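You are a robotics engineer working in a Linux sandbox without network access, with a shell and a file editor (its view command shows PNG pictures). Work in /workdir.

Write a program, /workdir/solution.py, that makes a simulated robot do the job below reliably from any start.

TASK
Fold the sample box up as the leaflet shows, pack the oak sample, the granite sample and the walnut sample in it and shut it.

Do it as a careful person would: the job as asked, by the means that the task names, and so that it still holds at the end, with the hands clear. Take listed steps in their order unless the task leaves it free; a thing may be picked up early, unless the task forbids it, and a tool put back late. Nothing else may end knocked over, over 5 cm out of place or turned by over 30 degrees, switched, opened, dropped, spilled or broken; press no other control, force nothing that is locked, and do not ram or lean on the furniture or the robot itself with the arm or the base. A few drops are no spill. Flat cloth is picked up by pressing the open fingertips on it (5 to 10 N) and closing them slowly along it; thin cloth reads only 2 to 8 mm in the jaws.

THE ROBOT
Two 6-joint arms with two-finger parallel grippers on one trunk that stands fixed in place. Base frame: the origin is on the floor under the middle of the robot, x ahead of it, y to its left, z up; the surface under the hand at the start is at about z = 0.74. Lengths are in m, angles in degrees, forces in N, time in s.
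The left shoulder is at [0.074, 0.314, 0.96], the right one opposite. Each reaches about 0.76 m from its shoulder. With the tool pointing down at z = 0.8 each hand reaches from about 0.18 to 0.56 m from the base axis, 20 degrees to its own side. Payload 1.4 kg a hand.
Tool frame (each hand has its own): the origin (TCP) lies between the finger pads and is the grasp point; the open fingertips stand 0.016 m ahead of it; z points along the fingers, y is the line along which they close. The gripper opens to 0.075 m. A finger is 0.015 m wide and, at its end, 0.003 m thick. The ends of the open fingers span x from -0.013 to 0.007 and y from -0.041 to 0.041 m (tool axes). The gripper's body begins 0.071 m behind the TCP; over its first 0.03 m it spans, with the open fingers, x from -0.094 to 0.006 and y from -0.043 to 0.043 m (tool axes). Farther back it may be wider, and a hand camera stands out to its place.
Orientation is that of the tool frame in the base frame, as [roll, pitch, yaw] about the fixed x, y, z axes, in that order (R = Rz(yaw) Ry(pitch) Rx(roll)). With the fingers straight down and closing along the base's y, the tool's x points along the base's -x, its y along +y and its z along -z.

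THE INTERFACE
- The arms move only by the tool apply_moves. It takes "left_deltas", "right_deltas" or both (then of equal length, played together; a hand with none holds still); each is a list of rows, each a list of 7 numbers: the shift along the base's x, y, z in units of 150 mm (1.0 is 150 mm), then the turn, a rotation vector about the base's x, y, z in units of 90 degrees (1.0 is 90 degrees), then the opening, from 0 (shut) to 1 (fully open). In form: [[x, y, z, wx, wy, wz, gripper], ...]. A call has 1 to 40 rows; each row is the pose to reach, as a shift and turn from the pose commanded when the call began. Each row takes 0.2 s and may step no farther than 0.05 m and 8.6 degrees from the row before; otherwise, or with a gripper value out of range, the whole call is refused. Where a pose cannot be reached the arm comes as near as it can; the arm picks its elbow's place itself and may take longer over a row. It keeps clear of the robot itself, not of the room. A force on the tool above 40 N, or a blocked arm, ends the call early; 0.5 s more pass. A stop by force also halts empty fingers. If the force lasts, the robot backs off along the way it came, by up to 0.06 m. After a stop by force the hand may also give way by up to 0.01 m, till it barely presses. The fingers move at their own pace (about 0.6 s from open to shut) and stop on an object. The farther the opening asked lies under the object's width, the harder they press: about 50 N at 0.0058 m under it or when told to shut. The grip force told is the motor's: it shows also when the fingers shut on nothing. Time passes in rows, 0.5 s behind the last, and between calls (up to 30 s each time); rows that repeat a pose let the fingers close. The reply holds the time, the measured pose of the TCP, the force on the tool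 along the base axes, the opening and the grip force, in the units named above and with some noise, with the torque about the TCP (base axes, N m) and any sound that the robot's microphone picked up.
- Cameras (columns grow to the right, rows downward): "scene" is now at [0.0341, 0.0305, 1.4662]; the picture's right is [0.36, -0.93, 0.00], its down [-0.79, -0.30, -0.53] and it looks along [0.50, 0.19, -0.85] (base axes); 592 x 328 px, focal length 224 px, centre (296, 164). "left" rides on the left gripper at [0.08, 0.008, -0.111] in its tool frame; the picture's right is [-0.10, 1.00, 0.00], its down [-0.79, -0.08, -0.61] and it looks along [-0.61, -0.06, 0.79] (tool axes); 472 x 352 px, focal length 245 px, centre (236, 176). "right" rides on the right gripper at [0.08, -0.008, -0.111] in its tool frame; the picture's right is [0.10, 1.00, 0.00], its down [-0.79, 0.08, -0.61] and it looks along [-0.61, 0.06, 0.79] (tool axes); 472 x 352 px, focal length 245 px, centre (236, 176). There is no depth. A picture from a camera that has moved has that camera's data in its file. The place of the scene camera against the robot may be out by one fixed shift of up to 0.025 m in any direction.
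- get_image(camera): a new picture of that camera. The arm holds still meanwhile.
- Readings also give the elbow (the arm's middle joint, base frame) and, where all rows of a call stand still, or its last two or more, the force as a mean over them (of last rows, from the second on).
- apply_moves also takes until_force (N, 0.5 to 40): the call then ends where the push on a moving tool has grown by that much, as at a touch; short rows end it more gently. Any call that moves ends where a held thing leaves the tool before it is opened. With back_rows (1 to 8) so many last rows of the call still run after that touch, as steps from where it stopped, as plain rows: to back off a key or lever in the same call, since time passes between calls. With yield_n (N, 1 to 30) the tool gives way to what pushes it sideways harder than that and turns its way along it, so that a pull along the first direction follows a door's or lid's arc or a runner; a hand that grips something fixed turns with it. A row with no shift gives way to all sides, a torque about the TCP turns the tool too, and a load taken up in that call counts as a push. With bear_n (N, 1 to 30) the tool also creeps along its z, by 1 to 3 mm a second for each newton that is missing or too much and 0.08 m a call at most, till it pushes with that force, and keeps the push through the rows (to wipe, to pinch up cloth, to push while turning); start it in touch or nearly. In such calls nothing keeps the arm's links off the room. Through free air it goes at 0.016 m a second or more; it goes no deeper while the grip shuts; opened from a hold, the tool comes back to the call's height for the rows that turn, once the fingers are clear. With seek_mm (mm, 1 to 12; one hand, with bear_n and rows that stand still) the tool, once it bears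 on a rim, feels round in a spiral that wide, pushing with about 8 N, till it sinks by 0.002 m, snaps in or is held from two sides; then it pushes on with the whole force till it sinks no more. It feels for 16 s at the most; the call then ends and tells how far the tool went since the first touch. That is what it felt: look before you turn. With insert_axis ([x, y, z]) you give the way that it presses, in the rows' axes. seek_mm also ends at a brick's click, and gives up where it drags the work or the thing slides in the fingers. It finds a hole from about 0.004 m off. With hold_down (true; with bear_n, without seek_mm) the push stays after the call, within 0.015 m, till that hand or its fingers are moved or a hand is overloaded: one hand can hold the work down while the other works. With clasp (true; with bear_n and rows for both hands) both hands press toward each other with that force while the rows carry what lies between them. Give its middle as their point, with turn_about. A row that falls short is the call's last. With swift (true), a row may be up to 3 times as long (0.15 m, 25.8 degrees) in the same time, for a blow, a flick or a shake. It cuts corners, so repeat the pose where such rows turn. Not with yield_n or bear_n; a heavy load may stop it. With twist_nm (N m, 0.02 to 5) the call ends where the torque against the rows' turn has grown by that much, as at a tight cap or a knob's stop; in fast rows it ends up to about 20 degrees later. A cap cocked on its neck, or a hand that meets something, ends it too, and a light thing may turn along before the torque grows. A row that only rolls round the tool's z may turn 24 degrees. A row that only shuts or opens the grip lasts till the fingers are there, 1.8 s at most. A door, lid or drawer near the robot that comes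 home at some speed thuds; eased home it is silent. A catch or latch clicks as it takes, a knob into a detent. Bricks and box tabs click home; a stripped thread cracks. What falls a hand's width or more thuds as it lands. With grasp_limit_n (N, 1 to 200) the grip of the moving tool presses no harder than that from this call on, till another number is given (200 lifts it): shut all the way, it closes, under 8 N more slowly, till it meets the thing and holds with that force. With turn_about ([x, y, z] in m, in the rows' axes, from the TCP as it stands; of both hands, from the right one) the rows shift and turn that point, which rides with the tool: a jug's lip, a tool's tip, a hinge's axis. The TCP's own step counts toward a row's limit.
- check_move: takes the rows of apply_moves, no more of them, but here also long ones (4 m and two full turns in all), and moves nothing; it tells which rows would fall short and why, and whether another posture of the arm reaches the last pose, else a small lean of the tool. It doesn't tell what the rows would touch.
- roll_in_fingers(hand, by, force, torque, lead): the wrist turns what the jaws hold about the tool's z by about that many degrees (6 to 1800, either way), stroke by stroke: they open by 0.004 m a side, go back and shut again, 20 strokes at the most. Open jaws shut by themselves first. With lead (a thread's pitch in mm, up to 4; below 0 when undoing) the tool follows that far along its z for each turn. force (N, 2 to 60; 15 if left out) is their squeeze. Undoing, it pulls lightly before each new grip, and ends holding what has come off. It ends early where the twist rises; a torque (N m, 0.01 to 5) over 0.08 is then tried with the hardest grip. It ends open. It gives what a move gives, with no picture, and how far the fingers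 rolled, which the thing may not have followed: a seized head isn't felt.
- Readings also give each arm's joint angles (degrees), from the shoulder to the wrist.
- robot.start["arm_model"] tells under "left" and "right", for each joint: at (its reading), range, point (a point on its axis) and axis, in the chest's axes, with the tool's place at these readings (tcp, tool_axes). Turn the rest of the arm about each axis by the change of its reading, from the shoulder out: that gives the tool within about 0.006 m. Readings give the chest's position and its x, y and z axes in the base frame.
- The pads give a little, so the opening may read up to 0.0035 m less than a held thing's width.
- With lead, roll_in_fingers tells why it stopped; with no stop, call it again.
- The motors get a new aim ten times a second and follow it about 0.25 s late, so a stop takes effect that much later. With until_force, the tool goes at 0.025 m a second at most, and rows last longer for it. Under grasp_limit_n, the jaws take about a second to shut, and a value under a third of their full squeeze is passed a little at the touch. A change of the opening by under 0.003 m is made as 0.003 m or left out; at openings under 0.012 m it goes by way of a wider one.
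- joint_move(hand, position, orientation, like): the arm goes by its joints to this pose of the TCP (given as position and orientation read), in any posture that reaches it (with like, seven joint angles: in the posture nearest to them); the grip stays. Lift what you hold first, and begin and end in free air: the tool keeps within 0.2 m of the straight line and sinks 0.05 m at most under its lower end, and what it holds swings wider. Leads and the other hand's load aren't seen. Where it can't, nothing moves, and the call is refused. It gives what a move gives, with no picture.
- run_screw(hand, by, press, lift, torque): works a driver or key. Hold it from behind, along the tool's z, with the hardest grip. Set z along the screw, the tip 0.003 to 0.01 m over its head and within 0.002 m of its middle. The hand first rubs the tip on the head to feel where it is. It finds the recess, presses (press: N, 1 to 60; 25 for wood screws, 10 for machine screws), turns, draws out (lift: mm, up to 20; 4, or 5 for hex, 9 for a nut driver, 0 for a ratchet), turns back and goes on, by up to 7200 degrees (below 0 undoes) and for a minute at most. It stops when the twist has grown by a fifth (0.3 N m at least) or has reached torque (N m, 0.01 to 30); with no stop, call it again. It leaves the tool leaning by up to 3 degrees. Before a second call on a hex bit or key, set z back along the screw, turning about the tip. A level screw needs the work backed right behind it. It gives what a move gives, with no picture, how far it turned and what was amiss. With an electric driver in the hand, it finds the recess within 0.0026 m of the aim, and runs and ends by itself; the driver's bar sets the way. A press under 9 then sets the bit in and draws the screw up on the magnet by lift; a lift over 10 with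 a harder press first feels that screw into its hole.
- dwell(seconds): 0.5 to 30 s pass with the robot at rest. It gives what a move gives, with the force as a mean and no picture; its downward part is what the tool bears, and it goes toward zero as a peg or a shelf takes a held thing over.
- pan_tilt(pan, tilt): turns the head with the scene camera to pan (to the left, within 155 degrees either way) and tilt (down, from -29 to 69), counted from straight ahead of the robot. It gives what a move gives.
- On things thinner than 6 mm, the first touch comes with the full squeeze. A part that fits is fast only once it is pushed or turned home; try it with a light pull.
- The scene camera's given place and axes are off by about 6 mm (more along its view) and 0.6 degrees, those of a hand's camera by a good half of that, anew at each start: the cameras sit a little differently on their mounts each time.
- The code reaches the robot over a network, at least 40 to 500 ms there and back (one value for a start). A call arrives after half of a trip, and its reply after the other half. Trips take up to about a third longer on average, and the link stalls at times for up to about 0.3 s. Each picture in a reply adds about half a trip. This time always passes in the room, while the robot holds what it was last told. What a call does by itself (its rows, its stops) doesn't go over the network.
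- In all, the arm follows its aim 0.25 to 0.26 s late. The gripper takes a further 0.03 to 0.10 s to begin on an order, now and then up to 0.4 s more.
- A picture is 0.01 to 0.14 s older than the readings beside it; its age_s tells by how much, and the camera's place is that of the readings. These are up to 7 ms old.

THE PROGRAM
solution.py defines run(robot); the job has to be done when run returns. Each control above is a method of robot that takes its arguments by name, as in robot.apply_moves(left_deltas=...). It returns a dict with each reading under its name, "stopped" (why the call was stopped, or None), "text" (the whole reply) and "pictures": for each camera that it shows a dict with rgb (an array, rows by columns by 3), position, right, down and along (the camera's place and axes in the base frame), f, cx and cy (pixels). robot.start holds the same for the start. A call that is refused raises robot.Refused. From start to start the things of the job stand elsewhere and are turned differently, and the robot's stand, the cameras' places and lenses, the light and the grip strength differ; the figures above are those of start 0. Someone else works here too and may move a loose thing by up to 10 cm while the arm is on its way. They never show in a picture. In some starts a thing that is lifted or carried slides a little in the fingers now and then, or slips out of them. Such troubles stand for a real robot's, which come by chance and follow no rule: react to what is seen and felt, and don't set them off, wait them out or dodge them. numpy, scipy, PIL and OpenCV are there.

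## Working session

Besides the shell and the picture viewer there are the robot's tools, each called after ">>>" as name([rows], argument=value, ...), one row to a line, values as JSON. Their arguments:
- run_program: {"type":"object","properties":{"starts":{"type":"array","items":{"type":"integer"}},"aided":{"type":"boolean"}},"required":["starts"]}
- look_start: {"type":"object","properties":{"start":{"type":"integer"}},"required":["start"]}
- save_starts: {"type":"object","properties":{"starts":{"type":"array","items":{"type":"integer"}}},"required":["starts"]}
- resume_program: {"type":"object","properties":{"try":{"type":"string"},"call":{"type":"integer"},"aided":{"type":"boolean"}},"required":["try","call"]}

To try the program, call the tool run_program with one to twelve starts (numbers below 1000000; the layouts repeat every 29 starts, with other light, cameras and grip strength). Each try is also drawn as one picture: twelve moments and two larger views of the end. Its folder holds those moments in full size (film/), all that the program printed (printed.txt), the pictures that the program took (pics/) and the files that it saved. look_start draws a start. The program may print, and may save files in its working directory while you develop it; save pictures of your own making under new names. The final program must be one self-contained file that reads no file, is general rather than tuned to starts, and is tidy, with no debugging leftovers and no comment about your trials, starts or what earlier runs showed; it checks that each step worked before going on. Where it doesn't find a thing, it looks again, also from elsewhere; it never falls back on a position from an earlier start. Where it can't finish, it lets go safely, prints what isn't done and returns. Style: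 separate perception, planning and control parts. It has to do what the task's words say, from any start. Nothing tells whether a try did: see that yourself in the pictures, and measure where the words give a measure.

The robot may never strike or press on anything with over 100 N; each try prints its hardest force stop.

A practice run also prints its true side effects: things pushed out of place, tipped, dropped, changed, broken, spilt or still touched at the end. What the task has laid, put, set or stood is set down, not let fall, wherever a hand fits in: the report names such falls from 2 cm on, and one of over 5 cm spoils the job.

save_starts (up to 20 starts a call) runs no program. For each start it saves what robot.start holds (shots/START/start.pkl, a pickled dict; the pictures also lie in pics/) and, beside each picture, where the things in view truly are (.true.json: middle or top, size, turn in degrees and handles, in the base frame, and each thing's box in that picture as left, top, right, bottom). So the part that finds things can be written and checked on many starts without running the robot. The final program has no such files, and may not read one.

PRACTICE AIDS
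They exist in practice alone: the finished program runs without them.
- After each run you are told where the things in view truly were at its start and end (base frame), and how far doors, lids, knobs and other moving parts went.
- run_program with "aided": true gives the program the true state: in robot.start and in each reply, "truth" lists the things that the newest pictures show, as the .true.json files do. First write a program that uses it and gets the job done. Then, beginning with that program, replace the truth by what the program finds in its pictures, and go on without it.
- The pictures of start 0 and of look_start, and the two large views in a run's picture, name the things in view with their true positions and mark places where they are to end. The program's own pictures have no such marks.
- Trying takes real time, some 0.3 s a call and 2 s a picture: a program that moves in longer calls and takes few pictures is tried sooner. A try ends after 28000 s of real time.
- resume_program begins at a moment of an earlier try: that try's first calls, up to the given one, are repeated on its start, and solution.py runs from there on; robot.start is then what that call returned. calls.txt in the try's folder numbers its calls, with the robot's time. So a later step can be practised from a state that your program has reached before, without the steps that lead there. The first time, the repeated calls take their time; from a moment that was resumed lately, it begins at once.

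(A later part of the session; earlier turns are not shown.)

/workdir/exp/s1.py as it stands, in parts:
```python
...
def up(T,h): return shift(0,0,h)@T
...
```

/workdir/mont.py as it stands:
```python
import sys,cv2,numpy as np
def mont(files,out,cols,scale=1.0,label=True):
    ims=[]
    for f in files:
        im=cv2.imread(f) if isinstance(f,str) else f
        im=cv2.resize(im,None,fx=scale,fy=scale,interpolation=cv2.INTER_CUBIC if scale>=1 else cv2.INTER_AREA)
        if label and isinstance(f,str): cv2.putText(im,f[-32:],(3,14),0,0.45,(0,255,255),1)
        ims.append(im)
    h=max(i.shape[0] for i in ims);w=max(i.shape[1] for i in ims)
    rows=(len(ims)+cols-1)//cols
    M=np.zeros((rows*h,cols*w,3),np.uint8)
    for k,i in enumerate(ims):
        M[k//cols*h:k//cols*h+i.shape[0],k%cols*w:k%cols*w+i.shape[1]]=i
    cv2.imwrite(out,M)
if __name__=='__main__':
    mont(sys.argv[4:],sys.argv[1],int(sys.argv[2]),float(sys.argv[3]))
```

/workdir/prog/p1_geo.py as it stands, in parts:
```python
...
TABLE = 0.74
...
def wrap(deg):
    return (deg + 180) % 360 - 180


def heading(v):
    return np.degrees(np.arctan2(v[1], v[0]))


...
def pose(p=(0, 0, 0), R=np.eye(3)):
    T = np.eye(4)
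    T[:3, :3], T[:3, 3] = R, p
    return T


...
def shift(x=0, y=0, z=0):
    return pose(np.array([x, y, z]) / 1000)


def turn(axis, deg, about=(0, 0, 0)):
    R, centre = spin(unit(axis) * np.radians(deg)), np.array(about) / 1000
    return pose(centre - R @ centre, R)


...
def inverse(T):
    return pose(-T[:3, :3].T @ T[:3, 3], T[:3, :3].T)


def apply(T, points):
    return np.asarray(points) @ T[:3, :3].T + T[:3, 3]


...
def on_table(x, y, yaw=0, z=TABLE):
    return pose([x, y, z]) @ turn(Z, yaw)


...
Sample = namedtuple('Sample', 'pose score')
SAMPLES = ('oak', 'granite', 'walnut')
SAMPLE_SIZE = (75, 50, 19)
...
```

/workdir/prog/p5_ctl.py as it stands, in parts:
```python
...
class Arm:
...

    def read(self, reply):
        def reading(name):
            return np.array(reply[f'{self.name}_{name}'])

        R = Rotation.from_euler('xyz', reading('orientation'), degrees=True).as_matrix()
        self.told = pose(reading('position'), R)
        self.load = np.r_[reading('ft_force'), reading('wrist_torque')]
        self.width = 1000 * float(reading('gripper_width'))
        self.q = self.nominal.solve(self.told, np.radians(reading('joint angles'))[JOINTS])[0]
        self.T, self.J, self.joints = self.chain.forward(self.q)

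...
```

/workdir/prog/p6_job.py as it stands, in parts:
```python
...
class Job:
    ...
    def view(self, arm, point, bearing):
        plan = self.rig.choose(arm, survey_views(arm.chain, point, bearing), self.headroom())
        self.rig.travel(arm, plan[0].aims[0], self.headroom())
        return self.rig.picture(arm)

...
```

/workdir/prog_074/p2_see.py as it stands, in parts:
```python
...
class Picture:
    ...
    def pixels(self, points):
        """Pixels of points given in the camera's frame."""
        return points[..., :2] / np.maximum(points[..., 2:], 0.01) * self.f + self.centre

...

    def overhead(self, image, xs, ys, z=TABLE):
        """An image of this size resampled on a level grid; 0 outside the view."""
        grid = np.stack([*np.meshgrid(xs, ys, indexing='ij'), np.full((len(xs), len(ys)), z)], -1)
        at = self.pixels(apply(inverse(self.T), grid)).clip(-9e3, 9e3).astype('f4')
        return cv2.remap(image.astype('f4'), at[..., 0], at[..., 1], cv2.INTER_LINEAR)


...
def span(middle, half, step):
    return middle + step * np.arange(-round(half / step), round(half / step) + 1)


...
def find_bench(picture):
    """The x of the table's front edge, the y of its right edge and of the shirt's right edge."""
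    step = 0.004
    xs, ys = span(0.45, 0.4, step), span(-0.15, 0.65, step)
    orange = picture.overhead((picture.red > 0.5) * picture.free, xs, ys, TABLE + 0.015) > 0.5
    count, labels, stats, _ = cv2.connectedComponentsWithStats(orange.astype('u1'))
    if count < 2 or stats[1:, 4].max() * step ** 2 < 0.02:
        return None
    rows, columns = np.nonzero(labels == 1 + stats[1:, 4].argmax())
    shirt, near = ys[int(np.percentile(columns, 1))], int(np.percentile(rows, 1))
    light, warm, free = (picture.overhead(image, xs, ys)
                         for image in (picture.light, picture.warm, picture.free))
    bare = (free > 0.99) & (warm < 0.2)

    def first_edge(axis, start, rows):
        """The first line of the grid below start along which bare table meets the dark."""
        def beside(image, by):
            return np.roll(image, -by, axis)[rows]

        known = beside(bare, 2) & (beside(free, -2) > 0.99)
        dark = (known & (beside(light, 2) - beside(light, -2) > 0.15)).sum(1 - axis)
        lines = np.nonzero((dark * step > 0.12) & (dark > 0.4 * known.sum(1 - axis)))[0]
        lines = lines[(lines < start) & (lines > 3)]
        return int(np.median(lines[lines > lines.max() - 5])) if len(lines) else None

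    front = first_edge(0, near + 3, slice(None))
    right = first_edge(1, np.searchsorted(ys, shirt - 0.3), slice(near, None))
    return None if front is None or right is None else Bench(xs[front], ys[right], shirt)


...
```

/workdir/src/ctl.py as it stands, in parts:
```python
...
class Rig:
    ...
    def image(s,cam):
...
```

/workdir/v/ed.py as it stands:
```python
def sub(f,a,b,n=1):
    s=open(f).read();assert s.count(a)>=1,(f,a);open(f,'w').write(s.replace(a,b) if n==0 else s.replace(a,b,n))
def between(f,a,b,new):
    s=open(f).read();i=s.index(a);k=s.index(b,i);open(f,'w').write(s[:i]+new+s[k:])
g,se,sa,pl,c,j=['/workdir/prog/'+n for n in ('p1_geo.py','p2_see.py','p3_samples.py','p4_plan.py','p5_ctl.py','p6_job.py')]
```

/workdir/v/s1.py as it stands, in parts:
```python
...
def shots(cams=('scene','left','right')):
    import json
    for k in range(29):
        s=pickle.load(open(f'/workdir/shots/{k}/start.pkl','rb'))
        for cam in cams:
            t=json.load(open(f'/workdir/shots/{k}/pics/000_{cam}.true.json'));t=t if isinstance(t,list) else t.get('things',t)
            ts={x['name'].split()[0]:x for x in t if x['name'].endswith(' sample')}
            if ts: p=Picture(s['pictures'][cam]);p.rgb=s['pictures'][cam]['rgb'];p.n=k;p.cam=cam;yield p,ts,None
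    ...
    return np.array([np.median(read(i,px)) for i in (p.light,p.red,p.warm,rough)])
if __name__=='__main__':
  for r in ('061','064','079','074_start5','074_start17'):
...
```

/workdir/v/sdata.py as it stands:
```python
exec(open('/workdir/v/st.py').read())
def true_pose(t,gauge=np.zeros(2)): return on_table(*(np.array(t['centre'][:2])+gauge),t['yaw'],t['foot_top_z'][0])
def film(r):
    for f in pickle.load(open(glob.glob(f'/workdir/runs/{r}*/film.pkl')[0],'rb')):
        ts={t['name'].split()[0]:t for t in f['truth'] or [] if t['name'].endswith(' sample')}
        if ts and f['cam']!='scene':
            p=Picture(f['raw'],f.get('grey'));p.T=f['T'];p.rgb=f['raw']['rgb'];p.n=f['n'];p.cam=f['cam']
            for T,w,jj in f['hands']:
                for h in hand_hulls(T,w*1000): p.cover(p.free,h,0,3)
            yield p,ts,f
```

```bash
cd /workdir; cat > prog/p3_samples.py <<'P'
# --- the samples ---

def between(image, low, high, soft):
    return np.clip(np.minimum(image - low, high - image) / soft + 0.5, 0, 1)


def material(picture, name):
    """From 0 to 1, how much each pixel looks like a sample's material."""
    red, warm = (cv2.GaussianBlur(image, (0, 0), 0.8) for image in (picture.red, picture.warm))
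    light = picture.light - np.percentile(picture.light[picture.free > 0], 75)
    if name == 'oak':
        return between(warm, 0.24, 0.55, 0.1) * between(red, 0, 0.25, 0.05) * between(light, -0.6, 1, 0.6)
    if name == 'walnut':
        return (between(red - 0.43 * warm, 0.025, 1, 0.04) * between(red, 0.12, 0.46, 0.06)
                * between(light, -3, -0.3, 0.3))
    specks = np.abs(picture.light - cv2.medianBlur(picture.light, 5))
    return between(warm, -1, 0.2, 0.1) * between(cv2.blur(specks, (5, 5)), 0.025, 1, 0.03)


def top_scores(picture, layers, plane, grid):
    """How well a sample's top face fits the picture, at the points of a square grid on a plane."""
    step, margin = 1000 * (grid[1] - grid[0]), round(0.05 / (grid[1] - grid[0]))
    wide = span(0, grid[-1] + margin * step / 1000, step / 1000)
    flat = picture.overhead(layers, wide, wide, plane)
    sums = cv2.integral(flat)

    def mean(x0, x1, y0, y1):
        x0, x1, y0, y1 = (slice(k, k + len(grid)) for k in
                          np.round(np.array([x0, x1, y0, y1]) / step + margin + 0.5).astype(int))
        total = sums[x1, y1] - sums[x0, y1] - sums[x1, y0] + sums[x0, y0]
        return total / ((x1.start - x0.start) * (y1.start - y0.start))

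    def rim(near, far, a=SAMPLE_SIZE[0] / 2, b=SAMPLE_SIZE[1] / 2):
        return np.array([mean(a + near, a + far, 4 - b, b - 4), mean(-a - far, -a - near, 4 - b, b - 4),
                         mean(4 - a, a - 4, b + near, b + far), mean(4 - a, a - 4, -b - far, -b - near)])

    body, label, inner, outer = mean(-35, 13, -22, 22), mean(18, 30, -17, 17), rim(-4, 0), rim(0, 4)
    seen = np.minimum(inner[..., 0], outer[..., 0]) > 0.99
    edges = np.minimum(np.linalg.norm((inner - outer)[..., 2:], axis=-1) / 0.3, 1) * seen
    paler = (label - body)[..., 2:] @ [1, -1] * (np.minimum(label, body)[..., 0] > 0.99)
    return (body[..., 1] - 0.5 * rim(3, 10)[..., 1].mean(0) - 0.5 * body[..., 0]
            + edges.mean(0) + np.clip(paler, 0, 0.5))


def match_sample(pictures, name, near, reach, step, yaws, heights):
    """The best place for a sample on a grid about a pose."""
    layers = [np.dstack([p.free, material(p, name) * p.free, p.light, 2 * p.warm]) for p in pictures]
    grid, best = span(0, reach / 1000, step / 1000), Sample(near, -np.inf)
    for yaw, height in itertools.product(yaws, heights):
        foot = near @ shift(z=height) @ turn(Z, yaw)
        scores = np.mean([top_scores(picture, own, up(foot, SAMPLE_SIZE[2]), grid)
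                          for picture, own in zip(pictures, layers)], 0)
        i, j = np.unravel_index(scores.argmax(), scores.shape)
        if scores[i, j] > best.score:
            best = Sample(foot @ pose([grid[i], grid[j], 0]), scores[i, j])
    return best


def find_sample(pictures, name, point, reach, heights):
    """Searches about a point for a sample that lies at one of these heights over the table."""
    rough = match_sample(pictures, name, on_table(*point[:2]), reach, 3, range(0, 360, 12), heights)
    rises = (-4, -2, 0, 2, 4) if len(heights) > 1 else [0]
    return match_sample(pictures, name, rough.pose, 8, 1, span(0, 8, 2), rises)


P
python3 - <<'P'
exec(open('/workdir/v/ed.py').read())
between(se,"    def overhead(self","def read(",'''    def overhead(self, image, xs, ys, plane=pose([0, 0, TABLE])):
        """An image of this size resampled on a grid in a plane; 0 outside the view."""
        R, origin = (inverse(self.T) @ plane)[:3, :2], apply(inverse(self.T), plane[:3, 3])
        points = origin + xs[:, None, None] * R[:, 0] + ys[:, None] * R[:, 1]
        at = self.pixels(points).clip(-9e3, 9e3).astype('f4')
        return cv2.remap(image.astype('f4'), at[..., 0], at[..., 1], cv2.INTER_LINEAR)


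''')
sub(se,"xs, ys, TABLE + 0.015) > 0.5","xs, ys, up(on_table(0, 0), 15)) > 0.5")
P
cat > v/s2.py <<'P'
exec(open('/workdir/v/s1.py').read().replace("__name__=='__main__'","0"))
import time
from mont import mont
np.set_printoptions(precision=0)
def draw(p,S,col):
    px=p.pixels(apply(inverse(p.T)@S,np.array([[-37,-25,19],[37,-25,19],[37,25,19],[-37,25,19]])/1000))
    cv2.polylines(p.show,[np.round(px*16).astype('i4')],True,col,1,cv2.LINE_AA,4)
def test(ps,ts,gauge=np.zeros(2),reach=220,heights=(9,),point=None):
    o=''
    for p in ps: p.show=(255*(p.rgb[:,:,::-1]/255.)**.75).astype('u1').copy()
    for k,col in zip(SAMPLES,((0,255,255),(0,255,0),(255,0,255))):
        t=ts.get(k);T=true_pose(t,gauge) if t else None
        S=find_sample(ps,k,point if point is not None else [.6,.15],reach,heights)
        for p in ps: draw(p,S.pose,col)
        o+=f' {k[0]} {S.score:.2f} '+(f'{(S.pose-T)[:3,3]*1000} {wrap(heading(S.pose[:,0])-t["yaw"]-90):.0f}' if t else '-')
    return o
if __name__=='__main__':
    ims=[];F=[x for x in film('079')];t0=time.time()
    for p,ts,f in F[-5:]+F[-40:-5:9]:
        print(p.n,p.cam,test([p],ts,f['gauge']));ims.append(p.show[::-1,::-1])
    print(time.time()-t0)
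    print('two',test([F[-3][0],F[-2][0]],F[-2][1],f['gauge'],heights=(0,9,18,27)),test([F[-1][0],F[-3][0]],F[-2][1],f['gauge'],heights=(0,9,18,27)),time.time()-t0)
    for p,ts,f in shots(('scene',)):
        c=np.mean([t['centre'] for t in ts.values()],0);print(p.n,test([p],ts,point=c,reach=300))
    mont(ims,'v/a.png',3,1.3)
P
python3 v/s2.py
```

```text
729 right  o 1.84 [-3. -2.  0.] 178 g 1.50 [-16.  -3.   0.] 174 w 1.50 [-11.  41.   0.] 88
732 right  o 1.06 [ -15. -174.    0.] 84 g 1.35 [ -0. -55.   0.] 0 w 1.68 [ 2. -5.  0.] 170
736 left  o 1.07 [  -8. -218.    0.] 178 g 1.64 [-14.  -3.   0.] 178 w 1.80 [-4. -3.  0.] 176
739 left  o 1.99 [ 1. -1.  0.] -180 g 1.57 [-3. -3.  0.] 10 w 1.39 [-153.  -47.    0.] -160
743 right  o 1.86 [7. 4. 0.] -180 g 1.48 [6. 6. 0.] 176 w 1.71 [ 6. -4.  0.] -180
544 right  o 1.44 [ 14. -15.   0.] 96 g 1.63 [3. 0. 0.] -180 w 1.65 [ 2. -3.  0.] -180
590 right  o 1.43 [ 12. -18.   0.] 90 g 1.62 [ 3. -1.  0.] -180 w 1.65 [-1. -3.  0.] -180
635 right  o 1.48 [ 12. -16.   0.] 84 g 1.63 [3. 0. 0.] -180 w 1.65 [ 0. -3.  0.] -180
681 right  o 1.73 [ 7. -0.  0.] 178 g 1.53 [2. 4. 0.] 170 w 1.68 [ 7. -4.  0.] 168
10.830775499343872
two  o 1.16 [-3. -4.  4.] -180 g 1.43 [-4. -2.  4.] 178 w 1.33 [-15. -27.  -4.] 62  o 1.05 [-12. -22.  20.] 176 g 1.54 [-10.  -1.   5.] 168 w 1.66 [ 2. -4.  0.] 170 31.33173179626465
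0  o 1.62 [13.  8. -1.] 179 g 1.50 [6. 8. 0.] 177 w 1.78 [8. 1. 0.] 177
1  o 1.57 [ 35. -13.   0.] 90 g 1.51 [-171.  190.    0.] -30 w 1.79 [20.  3.  0.] 172
2  o 1.31 [ 25. -55.   0.] 92 g 1.45 [-174.  159.    0.] -32 w 1.76 [  5. -18.   0.] 172
3  o 1.65 [-6. 16.  0.] 178 g 1.59 [-8. 19.  0.] 176 w 1.78 [-8. 10.  0.] 168
4  o 1.12 [-24.  15.   0.] 98 g 1.41 [111.  37.   0.] 92 w 1.83 [-14. -26.   0.] 8
5  o 1.87 [ -6. -19.   0.] 179 g 1.66 [-10. -18.   0.] 177 w 1.85 [ -6. -38.   0.] -3
6  o 1.73 [32. 11.  0.] -180 g 1.61 [23.  9.  0.] 172 w 1.89 [27. -1.  0.] 174
7  o 1.66 [ 20. -16.   0.] 179 g 1.30 [ 19. -17.   0.] 177 w 1.79 [ 21. -20.   0.] 171
8  o 1.14 [-2. 38.  0.] 101 g 1.57 [ 9. 24.  0.] 177 w 1.80 [14. 16.  0.] 167
9  o 1.58 [-13.  11.   0.] -178 g 1.49 [-11.   9.   0.] -180 w 1.80 [-11.  10.   0.] -172
10  o 1.66 [-22. -16.   0.] 177 g 1.53 [-22. -15.   0.] 177 w 1.81 [-23. -21.   0.] 173
11  o 1.84 [-10.  13.   0.] -178 g 1.61 [-15.  15.   0.] -176 w 1.81 [-9. 19.  0.] -172
12  o 1.40 [ 144. -467.    0.] 68 g 1.43 [192.  68.   0.] -142 w 1.65 [ 13. -27.   0.] 0
13  o 1.63 [ 7. 22.  0.] 178 g 1.46 [ 4. 20.  0.] 176 w 1.79 [ 5. 14.  0.] 172
14  o 1.65 [10.  6.  0.] -180 g 1.43 [7. 3. 0.] 176 w 1.80 [ 7. -4.  0.] 176
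15  o 1.80 [ 4. -2.  0.] 178 g 1.50 [4. 2. 0.] 178 w 1.79 [4. 1. 0.] 172
16  o 1.77 [20. 13.  0.] -180 g 1.62 [15. 12.  0.] 176 w 1.85 [21.  7.  0.] 178
17  o 1.35 [-254. -275.    0.] 176 g 1.44 [-113.  110.    0.] -16 w 1.87 [24. -8.  0.] -178
18  o 1.37 [-102. -298.    0.] 172 g 1.48 [ -16. -257.    0.] 158 w 1.62 [-13.  -5.   0.] 178
19  o 1.71 [-24. -16.   0.] 179 g 1.58 [-24. -13.   0.] 175 w 1.79 [-24. -15.   0.] 173
20  o 1.69 [-7. 21.  0.] -179 g 1.62 [-12.  20.   0.] 177 w 1.88 [-8. 15.  0.] 175
21  o 1.74 [-25.   4.   0.] 179 g 1.63 [-30.   6.   0.] 177 w 1.79 [-24.  -1.   0.] 167
22  o 1.70 [26. 24.  0.] -180 g 1.50 [22. 23.  0.] 178 w 1.76 [21. 12.  0.] -172
23  o 1.69 [25.  9.  0.] 179 g 1.52 [20.  5.  0.] 177 w 1.82 [23. -1.  0.] 167
24  o 1.56 [ 2. 12.  0.] 177 g 1.43 [-2. 12.  0.] 177 w 1.81 [2. 7. 0.] 173
25  o 1.60 [  1. -22.   0.] 178 g 1.53 [ -1. -23.   0.] 176 w 1.80 [  1. -28.   0.] 170
26  o 1.78 [ 6. 27.  0.] 178 g 1.42 [ 5. 27.  0.] 176 w 1.80 [ 4. 24.  0.] 170
27  o 1.74 [-3. -8.  0.] -180 g 1.46 [-5. -9.  0.] -180 w 1.81 [ -1. -18.   0.] 168
28  o 1.68 [ 6. 22.  0.] 177 g 1.60 [-0. 22.  0.] 175 w 1.83 [ 5. 16.  0.] 169
```

```bash
cd /workdir; wc -l prog/*.py dbg.py exp/s3.py exp/s4.py; cat mk.sh; cat prog/p1_geo.py
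```

```text
  290 prog/p1_geo.py
  384 prog/p2_see.py
   65 prog/p3_samples.py
  430 prog/p4_plan.py
  263 prog/p5_ctl.py
  319 prog/p6_job.py
  138 dbg.py
   48 exp/s3.py
   23 exp/s4.py
 1960 total
#!/bin/bash
# mk.sh [final | python lines appended after the practice layer]
cd /workdir
if [ "$1" = final ]; then cat prog/p*.py > solution.py; else cat prog/p*.py dbg.py > solution.py; for l in "$@"; do if [ -f "$l" ]; then cat "$l"; else echo "$l"; fi >> solution.py; done; fi
python3 -m py_compile solution.py
"""Fold the sample box as its leaflet shows, pack the three samples in it and shut it.

Poses are 4 x 4 matrices in metres. Numbers written out are in millimetres, degrees and newtons.
The file has five parts: models, perception, planning, control and the job.
"""
import copy
import itertools
import re
from collections import namedtuple

import cv2
import numpy as np
from scipy.ndimage import map_coordinates
from scipy.optimize import least_squares
from scipy.spatial.transform import Rotation

X, Y, Z = np.eye(3)
TABLE = 0.74


class Trouble(Exception):
    """A step cannot be done."""


# ---------------------------------------------------------------------------------------------
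# Models: poses, the box, the samples, the hand and the arm
# ---------------------------------------------------------------------------------------------

def unit(v):
    return np.asarray(v, float) / np.linalg.norm(v)


def sin(deg):
    return np.sin(np.radians(deg))


def cos(deg):
    return np.cos(np.radians(deg))


def wrap(deg):
    return (deg + 180) % 360 - 180


def heading(v):
    return np.degrees(np.arctan2(v[1], v[0]))


def spin(vector):
    return cv2.Rodrigues(np.asarray(vector, float))[0]


def unspin(R):
    return Rotation.from_matrix(R[:3, :3]).as_rotvec()


def pose(p=(0, 0, 0), R=np.eye(3)):
    T = np.eye(4)
    T[:3, :3], T[:3, 3] = R, p
    return T


def from_axes(p, axes):
    return pose(p, Rotation.from_matrix(np.array(axes).T).as_matrix())


def shift(x=0, y=0, z=0):
    return pose(np.array([x, y, z]) / 1000)


def turn(axis, deg, about=(0, 0, 0)):
    R, centre = spin(unit(axis) * np.radians(deg)), np.array(about) / 1000
    return pose(centre - R @ centre, R)


def nudge(x):
    """A small change of pose: three shifts and three turns."""
    return pose(np.asarray(x[:3]) / 1000, spin(np.radians(x[3:])))


def offset(T):
    return np.r_[T[:3, 3] * 1000, np.degrees(unspin(T))]


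def inverse(T):
    return pose(-T[:3, :3].T @ T[:3, 3], T[:3, :3].T)


def apply(T, points):
    return np.asarray(points) @ T[:3, :3].T + T[:3, 3]


def blend(A, B, s):
    R = spin(s * unspin(B[:3, :3] @ A[:3, :3].T)) @ A[:3, :3]
    return pose(A[:3, 3] + s * (B[:3, 3] - A[:3, 3]), R)


def apart(A, B):
    """Distance and angle between two poses."""
    angle = np.degrees(np.linalg.norm(unspin(A[:3, :3] @ B[:3, :3].T)))
    return 1000 * np.linalg.norm(A[:3, 3] - B[:3, 3]), angle


def up(T, height):
    return shift(z=height) @ T


def on_table(x, y, yaw=0, z=TABLE):
    return pose([x, y, z]) @ turn(Z, yaw)


# The box frame lies on the table under the middle of the floor: x from the front wall to the
# back wall, y toward side +1. Outlines are those of the flat blank. The floor and the back wall
# both turn about the crease between them, so that either of the two may lie on the table.
Panel = namedtuple('Panel', 'parent about axis outline')
Box = namedtuple('Box', 'pose angles')
CARD = 3
WALL = 49
BACK_CREASE = (76.5, 0, 1.5)


def make_panels():
    def mirrored(*half):
        return list(half) + [(x, -y) for x, y in half[::-1]]

    panels = {
        'floor': Panel(None, BACK_CREASE, Y, mirrored((-76.5, 101.5), (76.5, 101.5))),
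        'front': Panel('floor', (-76.5, 0, 1.5), Y, mirrored((-125.6, 101), (-76.5, 101))),
        'top': Panel('front', (-125.6, 0, 1.5), Y, mirrored((-132.4, 98.5), (-125.6, 98.5))),
        'inner': Panel('top', (-132.4, 0, 1.5), Y, mirrored((-180.3, 96), (-132.4, 98.5))),
        'back': Panel(None, BACK_CREASE, -Y, mirrored((76.5, 100.5), (125.4, 100.5))),
        'lid': Panel('back', (125.4, 0, 1.5), -Y, mirrored((125.4, 97), (269.5, 97))),
        'tuck': Panel('lid', (269.5, 0, 1.5), -Y, mirrored((269.5, 91), (310, 79.5)))}
    for s in (1, -1):
        def sided(*points):
            return [(x, s * y) for x, y in points][::s]

        panels['side', s] = Panel('floor', (0, s * 101.5, 1.5), s * X, sided(
            (-73.2, 150.5), (73.2, 150.5), (73.2, 101.5), (-73.2, 101.5)))
        panels['front ear', s] = Panel(('side', s), (-73.2, 0, 1.5), Y, sided(
            (-133, 103), (-133, 139.5), (-114, 148.7), (-73.2, 148.7), (-73.2, 103)))
        panels['back ear', s] = Panel(('side', s), (73.2, 0, 1.5), -Y, sided(
            (73.2, 148), (111, 148), (130, 138.5), (130, 103), (73.2, 103)))
        panels['wing', s] = Panel('lid', (0, s * 97, 1.5), s * X, sided(
            (131, 97), (137, 111), (149, 123), (173, 137.3), (246, 137.3), (263, 97)))
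    return panels


def lineage(name):
    return [] if name is None else [name] + lineage(PANELS[name].parent)


PANELS = make_panels()
NAMES = list(PANELS)
MOVES_WITH = np.array([[hinge in lineage(name) for hinge in NAMES] for name in NAMES])
OUTLINES = [np.c_[p.outline, [CARD / 2] * len(p.outline)] / 1000 for p in PANELS.values()]


def bent(box, angles):
    return Box(box.pose, {**box.angles, **angles})


def frames(box):
    """For each panel, the pose that takes its points from the flat blank to where they are."""
    out = {None: box.pose}
    for name, p in PANELS.items():
        out[name] = out[p.parent] @ turn(p.axis, box.angles.get(name, 0), p.about)
    return np.array([out[name] for name in NAMES])


def frame(box, name):
    return frames(box)[NAMES.index(name)]


def corners(box):
    return [apply(T, outline) for T, outline in zip(frames(box), OUTLINES)]


# A sample's frame lies under its middle, with x along its length and toward its label.
Sample = namedtuple('Sample', 'pose score')
SAMPLES = ('oak', 'granite', 'walnut')
SAMPLE_SIZE = (75, 50, 19)
BOARD = 9

DOWN = pose(R=np.diag([-1., 1, -1]))
TIP = 16
OPEN = 75
FINGER_ENDS = np.array([[5.4, 39.2, TIP], [5.4, -39.2, TIP]]) / 1000
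# Outer corners of the camera and of the gripper's body, in the tool frame.
BULK = np.array([(x, s * y, z) for s in (1, -1) for x, y, z in
                 ((97, 29, -98), (111, 29, -116), (12, 55, -71), (-94, 55, -71))]) / 1000


def hand_hulls(T, width):
    """Convex pieces that cover the fingers and the gripper's body."""
    slices = [(TIP, -5, 3), (0, -20, 6), (-52, -66, 22), (-72, -84, 22)]
    parts = [[(x, s * (width / 2 + y), z) for z, back, thick in piece for x in (7, back)
              for y in (0, thick)] for s in (1, -1) for piece in (slices[:2], slices[1:])]
    parts.append(list(itertools.product((-94, 12), (-62, 62), (-69, -100))))
    return [apply(T, np.array(part) / 1000) for part in parts]


def link_hulls(T, joints):
    """Convex pieces that cover the links and the hand's camera."""
    cube = np.array(list(itertools.product((-0.04, 0.04), repeat=3)))
    ends = [*joints[1:5], apply(T, [-0.044, 0, -0.1]), apply(T, [0.07, 0, -0.13])]
    return [np.r_[a + cube, b + cube] for a, b in zip(ends, ends[1:])]


JOINTS = [0, 1, 3, 4, 5, 6]


class Chain:
    """Kinematics of one arm, in the base frame; joint angles are in radians."""

    def __init__(self, model, chest):
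        self.at = np.radians(model['at'])[JOINTS]
        self.range = np.radians(model['range'])[JOINTS]
        self.point = apply(chest, np.array(model['point'])[JOINTS])
        self.axis = np.array([chest[:3, :3] @ unit(a) for a in np.array(model['axis'])[JOINTS]])
        self.tool = chest @ from_axes(model['tcp'], model['tool_axes'])

    def corrected(self, x):
        """The same arm with offsets x[:6] in its joints and x[6:12] in its stand."""
        stand = pose(self.point[0]) @ nudge(x[6:12]) @ pose(-self.point[0])
        chain = copy.copy(self)
        chain.at = self.at - np.radians(x[:6])
        chain.point = apply(stand, self.point)
        chain.axis = self.axis @ stand[:3, :3].T
        chain.tool = stand @ self.tool
        return chain

    def forward(self, q):
        """The tool's pose, its Jacobian and the places of the joints."""
        R, t, points, axes = np.eye(3), np.zeros(3), np.empty((6, 3)), np.empty((6, 3))
        for i in range(6):
            points[i], axes[i] = R @ self.point[i] + t, R @ self.axis[i]
            Ri = spin(self.axis[i] * (q[i] - self.at[i]))
            t, R = t + R @ (self.point[i] - Ri @ self.point[i]), R @ Ri
        T = pose(t, R) @ self.tool
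        return T, np.r_[np.cross(axes, T[:3, 3] - points).T, axes.T], points

    def solve(self, T, q, room=0.0):
        """Joint angles near q for the pose T, so far from their stops, and whether they reach it."""
        weight, limits = np.array([1, 1, 1, 0.2, 0.2, 0.2]), self.range + [room, -room]
        for _ in range(40):
            q = np.clip(q, *limits.T)
            now, J, _ = self.forward(q)
            miss = weight * np.r_[T[:3, 3] - now[:3, 3], unspin(T[:3, :3] @ now[:3, :3].T)]
            if np.linalg.norm(miss) < 1e-4:
                break
            J = weight[:, None] * J
            step = np.linalg.solve(J.T @ J + 1e-4 * np.eye(6), J.T @ miss)
            q = q + step * 0.35 / max(np.abs(step).max(), 0.35)
        return np.clip(q, *limits.T), np.linalg.norm(miss) < 0.002

    def search(self, T, q, room=0.0):
        """As solve, but also from other postures."""
        facing = heading(T[:3, 3] - 0.2 * T[:3, 2] - self.point[0])
        postures = ([20, 80, 70, 90, 0], [50, 60, 10, 90, 0], [20, 100, 40, 50, -60],
                    [20, 100, 40, 130, 60])
        for seed in [q] + [np.radians([facing, *rest]) for rest in postures]:
            q, reached = self.solve(T, seed, room)
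            if reached:
                break
        return q, reached

    def bearing(self, T):
        return heading(T[:3, 3] - self.point[0])

    def inward(self, T):
        """The level direction from a pose to the shoulder."""
        return unit((self.point[0] - T[:3, 3]) * [1, 1, 0])

    def spans(self, T):
        """A quick test of whether the wrist is near enough to the shoulder."""
        wrist = apply(T, [-0.044, 0, -0.24]) - self.point[0]
        return np.hypot(np.hypot(*wrist[:2]) - 0.02, wrist[2] - 0.041) < 0.506

    def follows(self, poses, q, room=0.05):
        """Whether the arm can go through these poses without changing its posture."""
        if not all(self.spans(T) for T in poses):
            return False
        q, reached = self.search(poses[0], q, room)
        for T in poses[1:]:
            if reached:
                q, reached = self.solve(T, q, room)
        return reached
```

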